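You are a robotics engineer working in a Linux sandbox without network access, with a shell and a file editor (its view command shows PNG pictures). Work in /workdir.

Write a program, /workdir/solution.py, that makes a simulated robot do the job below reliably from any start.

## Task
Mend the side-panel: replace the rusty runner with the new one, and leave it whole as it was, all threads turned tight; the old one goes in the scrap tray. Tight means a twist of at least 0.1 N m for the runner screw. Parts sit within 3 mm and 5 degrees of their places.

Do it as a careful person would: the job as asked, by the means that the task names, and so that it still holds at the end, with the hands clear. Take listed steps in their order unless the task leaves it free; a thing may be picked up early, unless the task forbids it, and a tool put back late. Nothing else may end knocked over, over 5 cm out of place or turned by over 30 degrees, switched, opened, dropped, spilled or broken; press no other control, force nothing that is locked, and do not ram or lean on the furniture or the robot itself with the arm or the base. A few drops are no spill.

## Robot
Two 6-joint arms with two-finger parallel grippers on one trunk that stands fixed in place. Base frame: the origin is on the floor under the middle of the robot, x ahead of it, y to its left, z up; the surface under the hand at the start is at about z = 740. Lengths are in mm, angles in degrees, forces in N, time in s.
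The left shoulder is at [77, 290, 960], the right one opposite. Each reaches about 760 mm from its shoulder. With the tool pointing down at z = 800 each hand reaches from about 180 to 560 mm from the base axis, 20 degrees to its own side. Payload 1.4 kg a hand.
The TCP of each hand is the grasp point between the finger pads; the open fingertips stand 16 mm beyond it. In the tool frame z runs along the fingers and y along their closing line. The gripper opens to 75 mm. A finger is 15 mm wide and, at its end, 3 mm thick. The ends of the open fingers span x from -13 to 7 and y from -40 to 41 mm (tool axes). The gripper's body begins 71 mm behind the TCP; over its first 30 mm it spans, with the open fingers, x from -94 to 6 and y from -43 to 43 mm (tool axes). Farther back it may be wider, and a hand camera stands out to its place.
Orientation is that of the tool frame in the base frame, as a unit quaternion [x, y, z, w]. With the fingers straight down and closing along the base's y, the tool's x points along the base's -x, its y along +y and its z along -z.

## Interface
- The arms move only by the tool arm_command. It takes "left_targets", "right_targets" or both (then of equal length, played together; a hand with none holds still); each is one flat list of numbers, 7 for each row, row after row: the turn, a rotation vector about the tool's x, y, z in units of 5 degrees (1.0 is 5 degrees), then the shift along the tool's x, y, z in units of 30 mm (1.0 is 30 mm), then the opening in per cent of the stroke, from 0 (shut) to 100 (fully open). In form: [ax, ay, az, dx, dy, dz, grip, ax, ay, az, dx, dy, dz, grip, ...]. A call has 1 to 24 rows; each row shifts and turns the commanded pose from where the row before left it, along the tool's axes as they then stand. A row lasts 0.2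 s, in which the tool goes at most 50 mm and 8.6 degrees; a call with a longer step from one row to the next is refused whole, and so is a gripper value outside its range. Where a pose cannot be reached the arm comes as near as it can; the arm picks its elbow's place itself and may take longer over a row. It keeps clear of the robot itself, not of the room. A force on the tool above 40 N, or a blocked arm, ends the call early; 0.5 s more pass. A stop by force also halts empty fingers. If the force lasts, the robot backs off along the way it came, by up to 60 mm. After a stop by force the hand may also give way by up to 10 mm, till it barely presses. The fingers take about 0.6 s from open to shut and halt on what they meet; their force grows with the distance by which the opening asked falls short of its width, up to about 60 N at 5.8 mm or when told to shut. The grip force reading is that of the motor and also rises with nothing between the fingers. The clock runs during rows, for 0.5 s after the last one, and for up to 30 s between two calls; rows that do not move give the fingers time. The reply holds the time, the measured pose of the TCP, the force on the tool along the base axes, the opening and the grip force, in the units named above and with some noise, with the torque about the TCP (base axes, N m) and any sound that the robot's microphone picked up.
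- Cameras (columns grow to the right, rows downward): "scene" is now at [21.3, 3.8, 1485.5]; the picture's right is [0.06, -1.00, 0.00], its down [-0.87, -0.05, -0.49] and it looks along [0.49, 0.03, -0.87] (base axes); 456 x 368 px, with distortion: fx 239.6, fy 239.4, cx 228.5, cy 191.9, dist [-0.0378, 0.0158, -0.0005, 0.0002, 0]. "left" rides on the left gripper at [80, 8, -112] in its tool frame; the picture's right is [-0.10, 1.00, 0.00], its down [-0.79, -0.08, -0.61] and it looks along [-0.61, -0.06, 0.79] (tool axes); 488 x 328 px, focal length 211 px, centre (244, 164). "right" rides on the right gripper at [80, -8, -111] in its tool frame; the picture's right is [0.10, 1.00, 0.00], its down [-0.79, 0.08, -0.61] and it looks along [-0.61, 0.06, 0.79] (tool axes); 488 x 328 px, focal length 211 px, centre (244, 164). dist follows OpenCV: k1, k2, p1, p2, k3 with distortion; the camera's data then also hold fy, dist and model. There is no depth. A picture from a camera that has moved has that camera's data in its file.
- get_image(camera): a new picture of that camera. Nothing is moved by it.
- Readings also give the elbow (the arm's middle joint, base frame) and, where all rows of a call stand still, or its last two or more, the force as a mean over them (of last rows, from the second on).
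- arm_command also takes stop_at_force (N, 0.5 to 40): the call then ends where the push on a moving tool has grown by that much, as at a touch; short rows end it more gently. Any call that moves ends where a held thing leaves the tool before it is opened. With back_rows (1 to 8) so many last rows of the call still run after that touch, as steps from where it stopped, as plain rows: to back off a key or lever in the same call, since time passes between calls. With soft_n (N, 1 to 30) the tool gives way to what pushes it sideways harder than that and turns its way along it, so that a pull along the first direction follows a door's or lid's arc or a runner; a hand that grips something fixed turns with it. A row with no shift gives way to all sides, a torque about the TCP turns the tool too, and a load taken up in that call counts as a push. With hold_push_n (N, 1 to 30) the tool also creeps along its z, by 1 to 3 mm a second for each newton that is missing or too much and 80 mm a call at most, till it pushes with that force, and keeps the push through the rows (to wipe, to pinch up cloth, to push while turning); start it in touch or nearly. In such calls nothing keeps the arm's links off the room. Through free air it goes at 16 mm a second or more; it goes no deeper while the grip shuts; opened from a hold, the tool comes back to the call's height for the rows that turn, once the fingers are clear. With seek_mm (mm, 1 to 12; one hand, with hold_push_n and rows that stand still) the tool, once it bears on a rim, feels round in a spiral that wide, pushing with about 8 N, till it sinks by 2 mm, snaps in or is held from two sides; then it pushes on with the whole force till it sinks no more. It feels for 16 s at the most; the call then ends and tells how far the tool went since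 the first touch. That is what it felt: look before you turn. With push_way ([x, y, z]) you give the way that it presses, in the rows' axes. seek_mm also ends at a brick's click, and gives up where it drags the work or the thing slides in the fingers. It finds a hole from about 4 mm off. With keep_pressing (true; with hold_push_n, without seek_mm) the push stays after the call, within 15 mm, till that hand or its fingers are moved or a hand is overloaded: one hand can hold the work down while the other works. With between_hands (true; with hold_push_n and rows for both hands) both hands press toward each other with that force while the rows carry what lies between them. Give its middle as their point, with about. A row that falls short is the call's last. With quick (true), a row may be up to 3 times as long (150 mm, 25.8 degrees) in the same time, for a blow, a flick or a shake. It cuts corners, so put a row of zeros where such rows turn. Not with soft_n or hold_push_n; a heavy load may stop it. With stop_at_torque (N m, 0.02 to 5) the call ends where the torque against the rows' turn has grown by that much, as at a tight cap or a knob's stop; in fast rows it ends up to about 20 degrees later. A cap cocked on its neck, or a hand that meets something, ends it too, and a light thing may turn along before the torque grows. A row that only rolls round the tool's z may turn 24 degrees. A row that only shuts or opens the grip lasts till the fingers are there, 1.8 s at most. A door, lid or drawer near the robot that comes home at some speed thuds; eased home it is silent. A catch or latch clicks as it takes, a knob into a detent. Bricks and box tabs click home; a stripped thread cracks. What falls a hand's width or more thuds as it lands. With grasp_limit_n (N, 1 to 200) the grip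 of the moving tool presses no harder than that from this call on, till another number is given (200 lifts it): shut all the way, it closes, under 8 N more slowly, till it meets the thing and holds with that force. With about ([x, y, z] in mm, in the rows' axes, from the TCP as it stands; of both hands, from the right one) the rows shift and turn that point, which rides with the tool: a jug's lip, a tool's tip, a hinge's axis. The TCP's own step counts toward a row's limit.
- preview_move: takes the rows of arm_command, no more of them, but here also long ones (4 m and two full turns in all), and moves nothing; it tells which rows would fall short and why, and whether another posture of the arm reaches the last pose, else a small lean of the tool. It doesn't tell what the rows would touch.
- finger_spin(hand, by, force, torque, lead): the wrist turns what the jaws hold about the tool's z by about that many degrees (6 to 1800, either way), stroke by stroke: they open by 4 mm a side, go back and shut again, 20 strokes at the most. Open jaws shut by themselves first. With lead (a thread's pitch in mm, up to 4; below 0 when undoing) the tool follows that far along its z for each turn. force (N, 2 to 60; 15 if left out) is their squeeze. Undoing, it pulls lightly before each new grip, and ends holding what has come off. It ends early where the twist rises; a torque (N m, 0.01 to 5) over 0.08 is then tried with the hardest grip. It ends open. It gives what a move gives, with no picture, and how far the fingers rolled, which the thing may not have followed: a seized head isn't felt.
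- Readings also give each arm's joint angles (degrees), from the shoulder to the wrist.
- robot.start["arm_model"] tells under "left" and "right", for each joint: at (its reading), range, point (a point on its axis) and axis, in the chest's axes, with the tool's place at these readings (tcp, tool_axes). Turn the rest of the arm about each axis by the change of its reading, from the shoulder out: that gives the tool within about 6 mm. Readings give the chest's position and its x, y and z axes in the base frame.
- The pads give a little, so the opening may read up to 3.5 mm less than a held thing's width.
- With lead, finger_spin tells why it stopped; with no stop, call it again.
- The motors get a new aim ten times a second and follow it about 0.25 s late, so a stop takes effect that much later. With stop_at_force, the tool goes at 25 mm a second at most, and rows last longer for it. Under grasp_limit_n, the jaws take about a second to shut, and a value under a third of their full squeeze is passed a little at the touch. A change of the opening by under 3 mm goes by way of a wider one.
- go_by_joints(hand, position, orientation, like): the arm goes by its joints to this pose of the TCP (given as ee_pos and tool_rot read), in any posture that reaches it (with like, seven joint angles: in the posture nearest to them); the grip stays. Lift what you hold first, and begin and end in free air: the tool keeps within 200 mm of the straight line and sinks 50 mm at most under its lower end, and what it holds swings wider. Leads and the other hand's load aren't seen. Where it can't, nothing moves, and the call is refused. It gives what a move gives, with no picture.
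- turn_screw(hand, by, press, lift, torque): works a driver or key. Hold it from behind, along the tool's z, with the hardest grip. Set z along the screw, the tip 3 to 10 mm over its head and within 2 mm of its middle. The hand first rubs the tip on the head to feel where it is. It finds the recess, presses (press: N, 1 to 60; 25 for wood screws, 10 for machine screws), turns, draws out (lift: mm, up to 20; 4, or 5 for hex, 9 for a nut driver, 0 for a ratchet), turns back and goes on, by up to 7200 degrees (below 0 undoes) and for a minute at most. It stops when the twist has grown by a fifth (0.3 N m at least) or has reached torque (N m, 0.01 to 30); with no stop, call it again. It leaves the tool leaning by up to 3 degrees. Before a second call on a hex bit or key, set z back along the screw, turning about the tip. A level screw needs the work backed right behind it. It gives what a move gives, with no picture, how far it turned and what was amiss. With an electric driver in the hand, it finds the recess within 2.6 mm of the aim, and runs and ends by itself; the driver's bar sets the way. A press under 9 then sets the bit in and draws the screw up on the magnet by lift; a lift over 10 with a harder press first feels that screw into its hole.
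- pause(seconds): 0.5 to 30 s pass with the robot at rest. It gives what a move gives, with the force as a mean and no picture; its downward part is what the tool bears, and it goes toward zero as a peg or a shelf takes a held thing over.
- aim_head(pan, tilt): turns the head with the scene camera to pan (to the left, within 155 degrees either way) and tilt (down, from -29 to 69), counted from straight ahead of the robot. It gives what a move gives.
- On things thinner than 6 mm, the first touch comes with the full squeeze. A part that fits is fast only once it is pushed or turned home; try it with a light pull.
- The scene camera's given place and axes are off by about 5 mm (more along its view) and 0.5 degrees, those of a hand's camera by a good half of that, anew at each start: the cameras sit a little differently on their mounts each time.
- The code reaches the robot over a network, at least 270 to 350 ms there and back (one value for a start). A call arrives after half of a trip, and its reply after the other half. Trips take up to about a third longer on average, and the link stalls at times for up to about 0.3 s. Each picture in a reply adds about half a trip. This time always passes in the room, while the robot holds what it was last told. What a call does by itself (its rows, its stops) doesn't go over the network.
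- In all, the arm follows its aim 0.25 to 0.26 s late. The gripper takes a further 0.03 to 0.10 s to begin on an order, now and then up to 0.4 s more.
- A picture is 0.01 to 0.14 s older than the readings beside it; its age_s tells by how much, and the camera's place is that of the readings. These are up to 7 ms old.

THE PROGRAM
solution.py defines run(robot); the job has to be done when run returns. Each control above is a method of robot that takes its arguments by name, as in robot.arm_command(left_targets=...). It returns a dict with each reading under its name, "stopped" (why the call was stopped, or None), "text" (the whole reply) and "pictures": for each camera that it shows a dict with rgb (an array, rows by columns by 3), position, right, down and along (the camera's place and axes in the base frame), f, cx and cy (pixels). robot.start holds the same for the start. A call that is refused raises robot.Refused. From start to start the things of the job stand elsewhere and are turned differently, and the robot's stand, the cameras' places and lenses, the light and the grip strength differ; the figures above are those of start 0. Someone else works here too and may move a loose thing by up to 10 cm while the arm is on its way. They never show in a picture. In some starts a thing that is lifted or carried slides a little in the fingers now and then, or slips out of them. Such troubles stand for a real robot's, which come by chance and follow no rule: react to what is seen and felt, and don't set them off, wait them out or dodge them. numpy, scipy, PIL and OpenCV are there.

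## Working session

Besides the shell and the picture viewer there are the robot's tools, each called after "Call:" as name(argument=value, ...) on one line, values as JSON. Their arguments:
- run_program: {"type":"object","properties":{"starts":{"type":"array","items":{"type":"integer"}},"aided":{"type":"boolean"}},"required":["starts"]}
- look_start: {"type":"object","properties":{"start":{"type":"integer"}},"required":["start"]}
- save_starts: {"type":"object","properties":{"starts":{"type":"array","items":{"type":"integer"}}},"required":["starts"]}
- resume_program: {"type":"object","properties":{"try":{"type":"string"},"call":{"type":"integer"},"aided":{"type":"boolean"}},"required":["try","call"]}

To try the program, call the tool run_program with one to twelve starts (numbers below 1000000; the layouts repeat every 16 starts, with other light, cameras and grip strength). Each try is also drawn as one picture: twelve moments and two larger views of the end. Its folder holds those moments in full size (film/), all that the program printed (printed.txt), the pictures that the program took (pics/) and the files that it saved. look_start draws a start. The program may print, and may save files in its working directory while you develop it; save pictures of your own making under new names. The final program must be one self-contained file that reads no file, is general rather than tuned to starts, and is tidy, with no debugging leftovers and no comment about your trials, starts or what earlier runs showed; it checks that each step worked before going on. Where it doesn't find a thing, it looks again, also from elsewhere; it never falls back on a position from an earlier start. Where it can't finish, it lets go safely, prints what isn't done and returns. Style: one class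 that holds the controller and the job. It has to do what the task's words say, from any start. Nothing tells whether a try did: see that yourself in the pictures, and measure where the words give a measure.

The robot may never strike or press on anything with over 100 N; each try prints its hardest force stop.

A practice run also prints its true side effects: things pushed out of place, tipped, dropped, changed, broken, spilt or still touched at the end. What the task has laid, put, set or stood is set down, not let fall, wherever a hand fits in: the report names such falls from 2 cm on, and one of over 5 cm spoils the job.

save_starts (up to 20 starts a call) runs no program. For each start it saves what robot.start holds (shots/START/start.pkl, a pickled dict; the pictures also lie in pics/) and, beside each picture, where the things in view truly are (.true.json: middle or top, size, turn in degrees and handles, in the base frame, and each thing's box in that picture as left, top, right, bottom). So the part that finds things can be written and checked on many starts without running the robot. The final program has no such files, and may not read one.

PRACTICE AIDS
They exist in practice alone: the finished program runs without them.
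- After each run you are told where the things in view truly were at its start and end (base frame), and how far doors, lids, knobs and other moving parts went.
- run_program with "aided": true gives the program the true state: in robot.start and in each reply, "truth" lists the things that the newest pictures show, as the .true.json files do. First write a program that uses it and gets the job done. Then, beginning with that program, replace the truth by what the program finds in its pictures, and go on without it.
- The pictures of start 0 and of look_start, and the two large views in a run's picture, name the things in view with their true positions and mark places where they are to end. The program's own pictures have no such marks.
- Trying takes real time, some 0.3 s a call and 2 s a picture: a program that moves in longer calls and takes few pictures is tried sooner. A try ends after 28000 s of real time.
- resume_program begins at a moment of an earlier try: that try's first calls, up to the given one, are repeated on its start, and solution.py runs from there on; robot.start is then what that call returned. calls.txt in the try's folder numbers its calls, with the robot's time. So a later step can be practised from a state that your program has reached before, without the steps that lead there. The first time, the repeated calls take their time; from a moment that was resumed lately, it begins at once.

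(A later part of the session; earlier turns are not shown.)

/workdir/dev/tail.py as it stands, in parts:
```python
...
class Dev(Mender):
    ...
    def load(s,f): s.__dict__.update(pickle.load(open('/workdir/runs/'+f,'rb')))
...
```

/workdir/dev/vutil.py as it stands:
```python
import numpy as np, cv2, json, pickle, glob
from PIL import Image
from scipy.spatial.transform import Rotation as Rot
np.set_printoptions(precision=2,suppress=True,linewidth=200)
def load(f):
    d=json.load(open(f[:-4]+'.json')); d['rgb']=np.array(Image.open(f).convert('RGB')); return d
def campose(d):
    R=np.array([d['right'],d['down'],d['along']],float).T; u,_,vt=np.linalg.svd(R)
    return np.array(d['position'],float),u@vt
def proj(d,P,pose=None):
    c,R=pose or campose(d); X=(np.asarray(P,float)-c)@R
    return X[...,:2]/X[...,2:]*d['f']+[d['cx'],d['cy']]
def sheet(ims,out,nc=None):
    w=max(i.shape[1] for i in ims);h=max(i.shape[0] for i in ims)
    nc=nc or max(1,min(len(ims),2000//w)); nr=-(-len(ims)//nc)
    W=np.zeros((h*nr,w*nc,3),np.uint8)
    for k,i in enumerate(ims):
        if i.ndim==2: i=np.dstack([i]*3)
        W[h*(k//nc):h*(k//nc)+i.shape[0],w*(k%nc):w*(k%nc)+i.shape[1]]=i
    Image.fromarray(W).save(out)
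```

View /workdir/runs/021_start57/film.png

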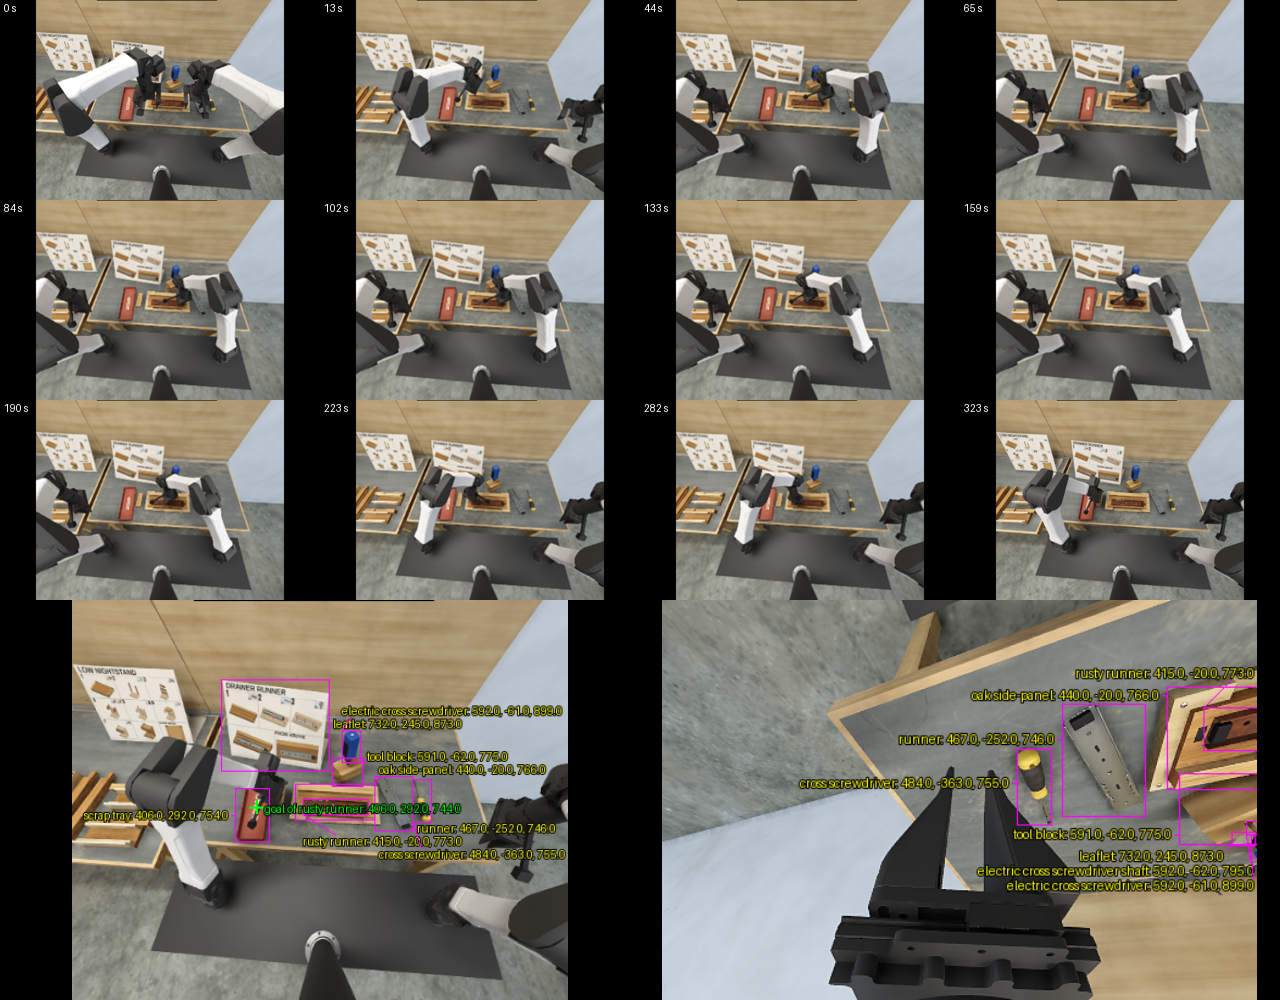

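```bash
cd /workdir; python3 - <<'P'
import pickle,numpy as np
for s,h,a,b in((56,'left',124,139),(57,'left',104,116),(62,'right',107,120)):
    L=pickle.load(open(f'runs/021_start{s}/log.pkl','rb'))
    print(s)
    for i in range(a,b+1):
        n,r=L[i]
        T=[(t['centre'],t['yaw'],t['tilt']) for t in r.get('truth') or [] if t['name']=='runner screw' and t['centre'][2]>760 and (t['centre'][2]!=771 or t['tilt'])]
        print(i,n,r.get('time_s'),r.get(h+'_finger_gap'),r.get(h+'_grasp_force'),r.get(h+'_ee_pos'),r.get(h+'_ft_force'),T, [l for l in r['text'].splitlines() if 'ound' in l or 'hear' in l])
P
```

```text
56
124 arm_command 341.6 20.5 0.0 [412.4, 47.6, 789.5] [0.0, -0.1, 0.4] [] []
125 arm_command 342.8 9.3 54.8 [412.1, 47.5, 789.1] [0.2, -0.7, 1.6] [] []
126 get_image None None None None None [] []
127 arm_command 346.2 9.3 54.7 [410.6, 48.0, 803.5] [-1.0, 0.5, -0.9] [([413.0, 42.0, 785.0], -60.0, 2)] []
128 arm_command 347.5 9.3 54.6 [411.1, 48.3, 814.9] [-0.3, 0.6, -1.5] [([413.0, 42.0, 796.0], -60.0, 1)] []
129 arm_command 349.6 9.3 55.2 [438.0, 253.7, 827.1] [1.9, -0.6, 0.1] [([442.0, 253.0, 810.0], -31.0, 1)] []
130 arm_command 352.3 9.3 55.2 [434.3, 255.2, 798.8] [-0.9, -0.9, -0.4] [([438.0, 253.0, 782.0], -31.0, 0)] []
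131 get_image None None None None None [([438.0, 253.0, 782.0], -31.0, 0)] []
132 arm_command 356.4 9.3 55.4 [435.5, 256.4, 788.6] [0.4, -0.3, 0.6] [([440.0, 255.0, 772.0], -30.0, 0)] []
133 get_image None None None None None [([440.0, 255.0, 772.0], -30.0, 0)] []
134 arm_command 360.4 9.3 54.4 [435.4, 256.3, 788.3] [0.2, -0.1, 1.1] [([439.0, 255.0, 772.0], -30.0, 0)] []
135 arm_command 362.2 9.3 55.2 [434.7, 256.7, 783.7] [-1.1, 0.0, 7.0] [([439.0, 255.0, 767.0], -30.0, 0)] []
136 arm_command 364.9 0.0 38.4 [434.8, 257.8, 789.4] [-0.1, 0.2, 1.0] [([437.0, 256.0, 764.0], -40.0, 37)] []
137 arm_command 365.9 0.0 37.7 [433.7, 257.5, 789.7] [-1.3, -0.2, -0.6] [([437.0, 256.0, 764.0], -40.0, 37)] []
138 arm_command 368.6 0.0 37.4 [438.6, 256.6, 793.6] [0.1, 0.1, 0.6] [([437.0, 256.0, 764.0], -40.0, 37)] []
139 arm_command 370.4 0.0 37.6 [436.6, 256.7, 780.5] [-1.1, -0.3, 4.6] [] []
57
104 arm_command 299.1 20.5 0.1 [412.3, -106.7, 797.2] [-1.6, 0.9, 1.3] [] []
105 arm_command 300.4 9.4 56.4 [413.2, -105.8, 796.4] [-1.4, 0.9, 1.3] [([415.0, -105.0, 771.0], -44.0, 1)] []
106 get_image None None None None None [([415.0, -105.0, 771.0], -44.0, 1)] []
107 arm_command 303.6 9.4 57.1 [410.3, -102.8, 806.5] [-0.2, 0.0, -1.7] [([411.0, -101.0, 780.0], -44.0, 2)] []
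108 arm_command 304.9 9.4 57.5 [410.2, -102.4, 818.0] [0.6, 0.0, -0.8] [([411.0, -101.0, 792.0], -44.0, 2)] []
109 arm_command 307.8 9.4 57.0 [405.3, 204.7, 841.7] [0.6, -0.9, 0.1] [([410.0, 203.0, 823.0], -11.0, 1)] []
110 arm_command 310.4 9.4 57.1 [403.7, 205.6, 802.3] [-1.2, 0.3, 1.2] [([409.0, 204.0, 784.0], -11.0, 1)] []
111 get_image None None None None None [([409.0, 204.0, 784.0], -11.0, 1)] []
112 arm_command 314.3 9.4 56.9 [400.0, 207.2, 790.3] [-0.8, 0.1, 0.4] [([405.0, 205.0, 771.0], -11.0, 1)] []
113 get_image None None None None None [([405.0, 205.0, 771.0], -11.0, 1)] []
114 arm_command 318.3 9.4 56.7 [400.2, 206.8, 790.7] [-0.1, -0.1, -0.1] [([405.0, 205.0, 772.0], -11.0, 1)] []
115 arm_command 321.5 0.0 39.2 [399.9, 206.6, 791.1] [-0.1, 0.1, -0.3] [([398.0, 194.0, 764.0], -29.0, 74)] []
116 arm_command 323.2 0.0 39.0 [401.7, 205.8, 779.9] [-0.5, 0.0, 0.3] [([398.0, 194.0, 764.0], -29.0, 74)] []
62
107 arm_command 299.9 19.5 0.1 [456.3, -152.5, 797.3] [0.5, 1.0, 0.9] [] []
108 arm_command 301.1 9.4 52.3 [456.7, -152.8, 797.0] [-0.4, -0.4, 1.3] [] []
109 get_image None None None None None [] []
110 arm_command 304.1 9.4 51.8 [451.7, -155.9, 816.3] [-0.5, 0.1, -0.4] [([459.0, -158.0, 790.0], -51.0, 1)] []
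111 arm_command 305.3 9.4 52.4 [451.9, -156.1, 827.6] [-0.3, 1.0, -2.4] [([460.0, -158.0, 801.0], -51.0, 1)] []
112 arm_command 308.1 9.4 52.0 [443.2, 157.7, 854.5] [1.7, 1.1, 0.5] [([455.0, 152.0, 823.0], -21.0, 0)] []
113 arm_command 310.8 9.4 52.1 [440.2, 158.8, 809.6] [-0.8, -0.2, 0.0] [([451.0, 153.0, 779.0], -21.0, 0)] []
114 get_image None None None None None [([451.0, 153.0, 778.0], -21.0, 0)] []
115 arm_command 314.6 9.4 52.1 [443.8, 161.5, 802.2] [-0.9, 0.6, 0.8] [] []
116 get_image None None None None None [] []
117 arm_command 318.3 9.4 52.5 [444.3, 161.8, 801.9] [0.3, 0.2, 0.5] [([456.0, 156.0, 771.0], -21.0, 1)] []
118 arm_command 320.5 0.0 39.9 [437.9, 162.4, 812.3] [-3.5, -1.5, -0.2] [([451.0, 151.0, 764.0], -41.0, 80)] []
119 arm_command 323.2 0.0 39.7 [443.5, 166.1, 814.3] [-0.8, -1.1, 0.1] [([451.0, 151.0, 764.0], -41.0, 80)] []
120 arm_command 324.8 0.0 40.4 [449.9, 167.6, 798.5] [0.1, 1.7, 1.3] [([455.0, 157.0, 769.0], -62.0, 136)] []
```

```bash
cd /workdir; cat dev/vw.py; ls runs/021_start57/pics | tail -5; ls runs/021_start57/film
```

```text
import sys; sys.path.insert(0,'/workdir/dev')
from vutil import *
# vw.py run scale halfw halfh n1 n2 ... : crops about the fingertips of the views taken at these calls (a:b = range)
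V=pickle.load(open(f'/workdir/runs/{sys.argv[1]}/views.pkl','rb')); k=float(sys.argv[2]); w,h=int(sys.argv[3]),int(sys.argv[4]); ims=[]
for a in sys.argv[5:]:
    lo,hi=(a.split(':')+[a])[:2]
    for v in V:
        if int(lo)<=v['n']<=int(hi):
            im=v['rgb'][max(0,136-h):136+h,max(0,244-w):244+w]; im=cv2.resize(im,None,fx=k,fy=k,interpolation=cv2.INTER_CUBIC)
            cv2.putText(im,f"{v['n']}{v['hand'][0]}",(3,14),0,.5,(0,255,0),1); ims.append(im)
sheet(ims,'/workdir/view/a.png')
139_left.png
144_left.json
144_left.png
147_left.json
147_left.png
00_0s.png
01_13s.png
02_44s.png
03_65s.png
04_84s.png
05_102s.png
06_133s.png
07_159s.png
08_190s.png
09_223s.png
10_282s.png
11_323s.png
```

```bash
cd /workdir; sed -n '/STAGE 1$/,/STAGE 4/p' runs/021_start58/out.txt | grep -v "lag\|settled" | cut -c1-150; grep -h "pulled\|lifted 9" runs/021_*/out.txt | awk '{printf "%s ", $0; if($3=="lifted") print ""}' | cut -c1-170
```

```text
#15 t=36 === STAGE 1
#15 t=36 turning left 23 55
#23 t=60 stroke 109 9.4 [-5.1  3.9  0.2] [([-25, -85, 26], 19, 0)]
#24 t=62    back [ 0.36 -2.58 -1.14] -2.6 [-0.11  0.77  0.  ] True
#25 t=64 stroke 219 9.4 [-2.8  2.7  0.5] [([-25, -85, 26], 126, 0)]
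#26 t=66    back [ 1.36 -3.89 -0.54] -3.9 [-0.51  1.94  0.  ] True
#27 t=69 stroke 329 9.4 [-3.6  2.1  0.5] [([-25, -85, 26], -125, 0)]
#28 t=71    back [-0.31 -1.65 -0.75] -1.6 [-0.42  2.44  0.  ] True
#29 t=73 stroke 438 9.1 [-3.   2.4  0.1] [([-25, -85, 27], -14, 0)]
#30 t=75    back [ 0.97 -2.11 -0.68] -2.1 [-0.71  3.07  0.  ] True
#31 t=78 stroke 548 9.4 [-3.7  3.9  0.5] [([-25, -85, 27], 96, 0)]
#32 t=80    back [ 0.04 -0.38 -0.51] -0.4 [-0.72  3.18  0.  ] True
#33 t=82 stroke 657 9.1 [-3.5  2.   0.3] [([-25, -85, 27], -155, 0)]
#34 t=84    back [-0.26 -0.   -0.77] -0.0 [-0.65  3.18  0.  ] True
#35 t=87 stroke 767 9.1 [-1.   0.1 -0.6] [([-25, -85, 28], -45, 0)]
#36 t=89    back [ 0.33 -0.09 -0.47] -0.1 [-0.75  3.21  0.  ] True
#37 t=91 stroke 876 9.4 [-3.7  3.9  1.4] [([-25, -85, 28], 61, 0)]
#38 t=93    back [-0.54 -1.15 -0.7 ] -1.1 [-0.59  3.56  0.  ] True
#39 t=96 stroke 986 9.4 [-5.   4.4  0.4] [([-25, -85, 28], 167, 0)]
#40 t=98    back [-0.2  -0.33 -0.64] -0.3 [-0.53  3.66  0.  ] True
#41 t=100 stroke 1095 9.4 [-2.5  1.  -0.3] [([-25, -85, 28], -85, 0)]
#42 t=103    back [ 0.74 -0.46 -0.65] -0.5 [-0.75  3.8   0.  ] True
#43 t=105 stroke 1205 9.4 [-4.5  2.9  0.3] [([-25, -85, 29], 26, 0)]
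#44 t=107    back [ 0.13 -0.12 -0.86] -0.1 [-0.79  3.83  0.  ] True
#45 t=109 stroke 1314 9.4 [-3.7  2.5  1. ] [([-25, -85, 29], 131, 0)]
#46 t=112    back [-0.09  0.19 -0.9 ] 0.2 [-0.76  3.78  0.  ] True
#47 t=114 stroke 1423 9.4 [-0.5 -0.2  0.5] [([-25, -85, 29], -120, 0)]
#48 t=117    back [ 0.83  0.31 -0.47] 0.3 [-1.01  3.68  0.  ] True
#49 t=119 stroke 1533 9.4 [-4.1  3.9  1.5] [([-25, -85, 30], -13, 0)]
#50 t=121    back [-0.38  0.89 -0.74] 0.9 [-0.9   3.42  0.  ] True
#51 t=124 stroke 1643 9.4 [-3.2  2.6  2.1] [([-25, -85, 30], 94, 0)]
#52 t=126    back [ 1.11 -1.78 -0.77] -1.8 [-1.23  3.95  0.  ] True
#53 t=128 stroke 1752 9.4 [-5.6  4.   1.6] [([-25, -85, 30], -161, 0)]
#54 t=131    back [ 1.02  1.29 -0.17] 1.3 [-1.53  3.56  0.  ] True
#55 t=133 stroke 1862 9.4 [-4.3  3.   0.6] [([-25, -85, 31], -56, 0)]
#56 t=135    back [ 0.48  0.23 -0.99] 0.2 [-1.68  3.5   0.  ] True
#57 t=137 stroke 1972 9.4 [-3.5  2.6  2.5] [([-25, -85, 31], 54, 0)]
#58 t=140    back [-1.09  0.74 -0.89] 0.7 [-1.35  3.27  0.  ] True
#59 t=142 stroke 2081 9.4 [-3.3  2.2  0.8] [([-25, -85, 31], 161, 0)]
#60 t=144    back [ 0.61 -0.33 -0.96] -0.3 [-1.53  3.37  0.  ] True
#61 t=146 stroke 2191 9.4 [-3.9  2.4  0.3] [([-25, -85, 31], -90, 0)]
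#62 t=148 KEEP
#62 t=148 === STAGE 2
#62 t=148 turning left 14 100
#68 t=164 stroke 199 9.1 [-1.1  2.   2. ] [([-25, 10, 26], 109, 0)]
#69 t=167    back [ 1.62 -0.65 -0.96] 0.4 [-0.49  0.19  0.  ] True
#70 t=170 stroke 398 9.1 [-1.7 -0.4  0.3] [([-25, 10, 27], -50, 0)]
#71 t=174    back [ 0.89 -2.79 -0.61] -1.7 [-0.75  1.03  0.  ] True
#72 t=177 stroke 598 9.4 [-3.4  2.1  0.3] [([-25, 10, 27], 150, 0)]
#73 t=180    back [ 0.49 -1.87 -0.42] -1.2 [-0.9   1.59  0.  ] True
#74 t=183 stroke 797 9.4 [-5.2  1.2  0.4] [([-25, 10, 28], -9, 0)]
#75 t=186    back [ 0.37 -1.5  -0.45] -1.0 [-1.01  2.04  0.  ] True
#76 t=189 stroke 996 9.4 [-1.6 -0.2  0.9] [([-25, 10, 28], -170, 0)]
#77 t=192    back [ 1.46  0.11 -0.35] 0.9 [-1.45  2.01  0.  ] True
#78 t=195 stroke 1196 9.4 [-5.8  1.2  1.9] [([-25, 10, 29], 31, 0)]
#79 t=198    back [ 1.03 -0.5   0.13] 0.2 [-1.76  2.16  0.  ] True
#80 t=201 stroke 1395 9.4 [-4.7  1.5  1.2] [([-25, 10, 29], -128, 0)]
#81 t=205    back [ 0.38  0.14 -0.22] 0.3 [-1.87  2.12  0.  ] True
#82 t=208 stroke 1595 9.4 [-4.   2.   0.5] [([-25, 10, 30], 72, 0)]
#83 t=211    back [ 0.03 -0.15 -0.  ] -0.1 [-1.88  2.16  0.  ] True
#84 t=214 stroke 1794 9.4 [-3.3  1.3 -0.7] [([-25, 10, 30], -89, 0)]
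#85 t=217    back [ 1.02 -0.09 -0.1 ] 0.5 [-2.19  2.19  0.  ] True
#86 t=220 stroke 1993 9.4 [-3.1  1.4  0.3] [([-25, 10, 31], 111, 0)]
#87 t=223    back [ 0.43  0.21 -0.6 ] 0.4 [-2.32  2.13  0.  ] True
#88 t=226 stroke 2193 9.4 [-3.9 -0.1  0.5] [([-25, 10, 31], -48, 1)]
#89 t=228 KEEP
#89 t=228 === STAGE 3
#89 t=228 turning left 14 100
#96 t=246 stroke 199 9.1 [-5.2  1.4  2.1] [([-25, 105, 26], 108, 0)]
#97 t=249    back [ 1.78  3.19 -0.47] 3.6 [-0.53 -0.96  0.  ] True
#98 t=252 stroke 398 9.1 [-2.6 -0.3  0.8] [([-25, 105, 27], -56, 0)]
#99 t=255    back [ 2.4  -2.94 -0.39] -1.6 [-1.26 -0.08  0.  ] True
#100 t=258 stroke 597 9.4 [-4.7  1.3  2.9] [([-25, 105, 27], 144, 0)]
#101 t=261    back [ 0.8  -1.94 -0.  ] -1.4 [-1.49  0.51  0.  ] True
#102 t=264 stroke 797 9.4 [-4.2  1.2  1.7] [([-25, 105, 28], -17, 0)]
#103 t=267    back [ 1.13 -1.55 -0.55] -0.9 [-1.83  0.97  0.  ] True
#104 t=270 stroke 996 9.4 [-0.9 -0.6  0.4] [([-25, 105, 28], -175, 0)]
#105 t=273    back [-0.4  -2.87 -0.55] -2.8 [-1.71  1.83  0.  ] True
#106 t=276 stroke 1195 9.4 [-1.2 -0.5  2.1] [([-25, 105, 29], 23, 0)]
#107 t=280    back [ 2.09 -0.1  -0.39] 0.8 [-2.34  1.86  0.  ] True
#108 t=283 stroke 1395 9.4 [-3.2  1.3  1. ] [([-25, 105, 29], 147, 0)]
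#109 t=286    back [-0.75 -2.29 -0.23] -2.4 [-2.12  2.55  0.  ] True
#110 t=289 stroke 1594 9.4 [-1.  -0.2  2. ] [([-25, 105, 30], -14, 0)]
#111 t=292    back [ 0.08 -1.35 -0.43] -1.2 [-2.14  2.96  0.  ] True
#112 t=295 stroke 1793 9.4 [-5.5  1.7  1.5] [([-25, 105, 30], -174, 0)]
#113 t=298    back [ 0.12  1.74 -0.22] 1.6 [-2.17  2.43  0.  ] True
#114 t=301 stroke 1992 9.4 [-4.  -0.1  1.9] [([-25, 105, 31], 26, 0)]
#115 t=304    back [-0.98 -0.79 -0.66] -1.1 [-1.88  2.67  0.  ] True
#116 t=308 stroke 2192 9.4 [-5.   1.1  1.9] [([-25, 105, 31], -134, 0)]
#117 t=309 KEEP
#117 t=309 === STAGE 4
#109 t=311 pulled 8.505328869528284 9.4 [-0.1  0.  -0.8] [([-31, -78, 39], -45, 1)] #110 t=313 lifted 9.4 [ 0.5 -0.1 -1.1] [([-30, -79, 51], -45, 1)] 
#131 t=357 pulled 11.382231522841153 9.4 [ 0.1  0.4 -1.1] [([-32, 16, 42], -50, 2)] #132 t=358 lifted 9.4 [-0.9  0.5 -0.2] [([-31, 16, 54], -51, 2)] 
#152 t=398 pulled 13.269557269459028 9.4 [-0.2 -0.3 -1. ] [([-34, 111, 44], -76, 30)] #153 t=400 lifted 9.4 [ 0.3  0.8 -1. ] [([-34, 111, 55], -76, 30)] 
#234 t=578 pulled 12.705869190069734 9.0 [ 0.2  0.2 -0.5] [([26, 227, 31], -39, 3)] #235 t=580 lifted 9.0 [-0.1 -0.1 -1. ] [([26, 227, 42], -39, 3)] 
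#254 t=616 pulled 14.924208940291805 9.4 [ 0.2 -0.8 -1.3] [([-44, 227, 34], -12, 1)] #255 t=618 lifted 9.4 [-0.4  0.3 -1. ] [([-43, 227, 46], -12, 1)] 
#274 t=657 pulled 12.492487955437696 9.4 [-1.5 -0.3 -0.5] [([-8, 227, 31], -25, 2)] #275 t=658 lifted 9.4 [-1.1  0.5 -0.9] [([-7, 227, 43], -25, 1)] 
#111 t=316 pulled 16.68485835408353 9.3 [-1.8 -0.4 -0.9] [([-30, -87, 47], -41, 2)] #112 t=318 lifted 9.3 [-0.4 -0.2 -1.3] [([-30, -87, 59], -41, 2)] 
#132 t=364 pulled 11.299085380152178 9.6 [-0.2 -0.1 -0.5] [([-29, 14, 41], -48, 1)] #133 t=366 lifted 9.6 [ 0.3  0.  -0.6] [([-28, 13, 52], -48, 1)] 
#152 t=402 pulled 12.394263425584768 9.3 [-0.7 -0.5 -0.6] [([-29, 108, 42], -43, 1)] #153 t=404 lifted 9.3 [-0.1  0.3 -0.4] [([-29, 108, 55], -43, 1)] 
#246 t=614 pulled 12.79201058082947 9.0 [-0.2 -0.1 -0.3] [([30, 226, 31], -28, 2)] #247 t=615 lifted 9.0 [ 0.3 -0.5  0. ] [([29, 227, 43], -28, 2)] 
#273 t=674 pulled 10.882679543209406 9.0 [ 0.5 -0.3 -1.4] [([-38, 222, 28], -14, 7)] #274 t=676 lifted 9.0 [-0.2 -0.6 -1. ] [([-39, 221, 39], -14, 7)] 
#293 t=715 pulled 14.792780158413734 9.0 [ 0.5 -0.3 -1.5] [([-5, 227, 33], -25, 1)] #294 t=716 lifted 9.0 [ 0.8  0.2 -0.7] [([-4, 226, 45], -25, 1)] 
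#108 t=305 pulled 14.044508526638879 9.0 [-0.9 -0.7 -0.8] [([-32, -87, 44], -43, 1)] #109 t=306 lifted 9.0 [ 0.5 -0.5 -1.2] [([-30, -86, 57], -43, 1)] 
#130 t=355 pulled 8.651550231293186 9.4 [-0.6  1.  -0.5] [([-28, 14, 38], -47, 1)] #131 t=356 lifted 9.4 [-2.3  0.8 -1.5] [([-29, 14, 51], -47, 1)] 
#150 t=393 pulled 11.59652010363925 9.4 [-0.7  0.1 -1.2] [([-29, 108, 42], -49, 1)] #151 t=394 lifted 9.4 [-0.5  0.  -0.6] [([-29, 108, 54], -49, 1)] 
#235 t=576 pulled 12.401107804215258 9.4 [-0.7  0.2 -0.6] [([30, 227, 30], -33, 1)] #236 t=577 lifted 9.4 [-0.2  1.  -1.1] [([28, 227, 40], -33, 2)] 
#262 t=632 pulled 10.472591118614673 9.0 [-0.5  0.9 -1. ] [([-37, 223, 28], -17, 2)] #263 t=633 lifted 9.0 [-0.7  0.2 -0.9] [([-38, 222, 37], -17, 1)] 
#283 t=676 pulled 13.260709124822256 9.2 [-0.6 -0.2 -0.3] [([-5, 227, 31], -24, 3)] #284 t=677 lifted 9.2 [ 0.4 -1.  -0.6] [([-5, 227, 43], -24, 3)] 
#107 t=306 pulled 12.97562080338173 9.3 [ 0.6 -0.9 -1.2] [([-27, -83, 43], -40, 2)] #108 t=307 lifted 9.3 [-0.3  0.  -0.9] [([-27, -83, 52], -40, 2)] 
#127 t=346 pulled 14.193304361194578 9.3 [-1.   0.5 -0.9] [([-27, 12, 45], -60, 2)] #128 t=348 lifted 9.3 [-0.3  0.6 -1.5] [([-27, 12, 56], -60, 1)] 
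#107 t=304 pulled 10.183943073181126 9.4 [-0.2  0.  -1.7] [([-29, -81, 40], -44, 2)] #108 t=305 lifted 9.4 [ 0.6  0.  -0.8] [([-29, -81, 52], -44, 2)] 
#129 t=337 pulled 5.417720820486579 9.4 [ 0.6  0.2 -5.7] [([-25, -85, 34], -90, 1)] #161 t=413 pulled 13.080720573068447 9.4 [-1.5  0.2 -0.9] [([-26, -84, 44], -54, 1)] #
#181 t=453 pulled 13.148077128448904 9.4 [-1.8  0.8 -0.3] [([-26, 11, 43], -50, 1)] #182 t=454 lifted 9.4 [-0.9 -0.3 -1.1] [([-28, 12, 47], -50, 2)] 
#201 t=492 pulled 10.281529729503859 9.1 [-0.9  0.2 -5.2] [([-25, 105, 40], -133, 2)] #202 t=493 lifted 9.1 [-0.7 -1.1 -6.4] [([-25, 104, 42], -132, 2)] 
#127 t=327 pulled 15.288758687558698 9.0 [-0.4 -0.1 -1.1] [([-31, -87, 45], -49, 1)] #128 t=328 lifted 9.0 [-0.1  0.2 -0.8] [([-30, -87, 57], -48, 1)] 
#149 t=376 pulled 8.788785467977505 9.3 [ 0.4  0.2 -0.5] [([-29, 13, 39], -41, 2)] #150 t=378 lifted 9.3 [-2.8  1.2 -0.9] [([-29, 13, 51], -41, 2)] 
#169 t=414 pulled 2.9917174612152166 9.0 [ 0.6 -1.3 -8.2] [([-25, 105, 33], -103, 0)] #196 t=470 pulled 12.998321466130164 9.6 [-0.6 -0.2 -0.4] [([-30, 107, 43], 22, 1)] 
#270 t=638 pulled 11.187576527087913 9.0 [ 2.2 -0.6 -1.3] [([31, 226, 29], 51, 2)] #271 t=639 lifted 9.0 [ 0.  -0.6 -1.2] [([28, 227, 39], 51, 3)] 
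#292 t=686 pulled 8.65098359244223 9.0 [ 2.2  3.1 -0.8] [([-36, 225, 25], -18, 2)] #293 t=687 lifted 9.0 [ 2.   1.6 -1.8] [([-38, 222, 35], -18, 2)] 
#313 t=730 pulled 12.853076721282832 9.0 [-0.4  0.3 -1. ] [([-6, 227, 31], -17, 2)] #314 t=731 lifted 9.0 [-0.4 -0.5 -1.3] [([-7, 227, 41], -17, 2)] 
#110 t=304 pulled 19.30776034918165 9.4 [-0.5  0.1 -0.4] [([-31, -88, 50], -51, 1)] #111 t=305 lifted 9.4 [-0.3  1.  -2.4] [([-30, -88, 61], -51, 1)] 
```

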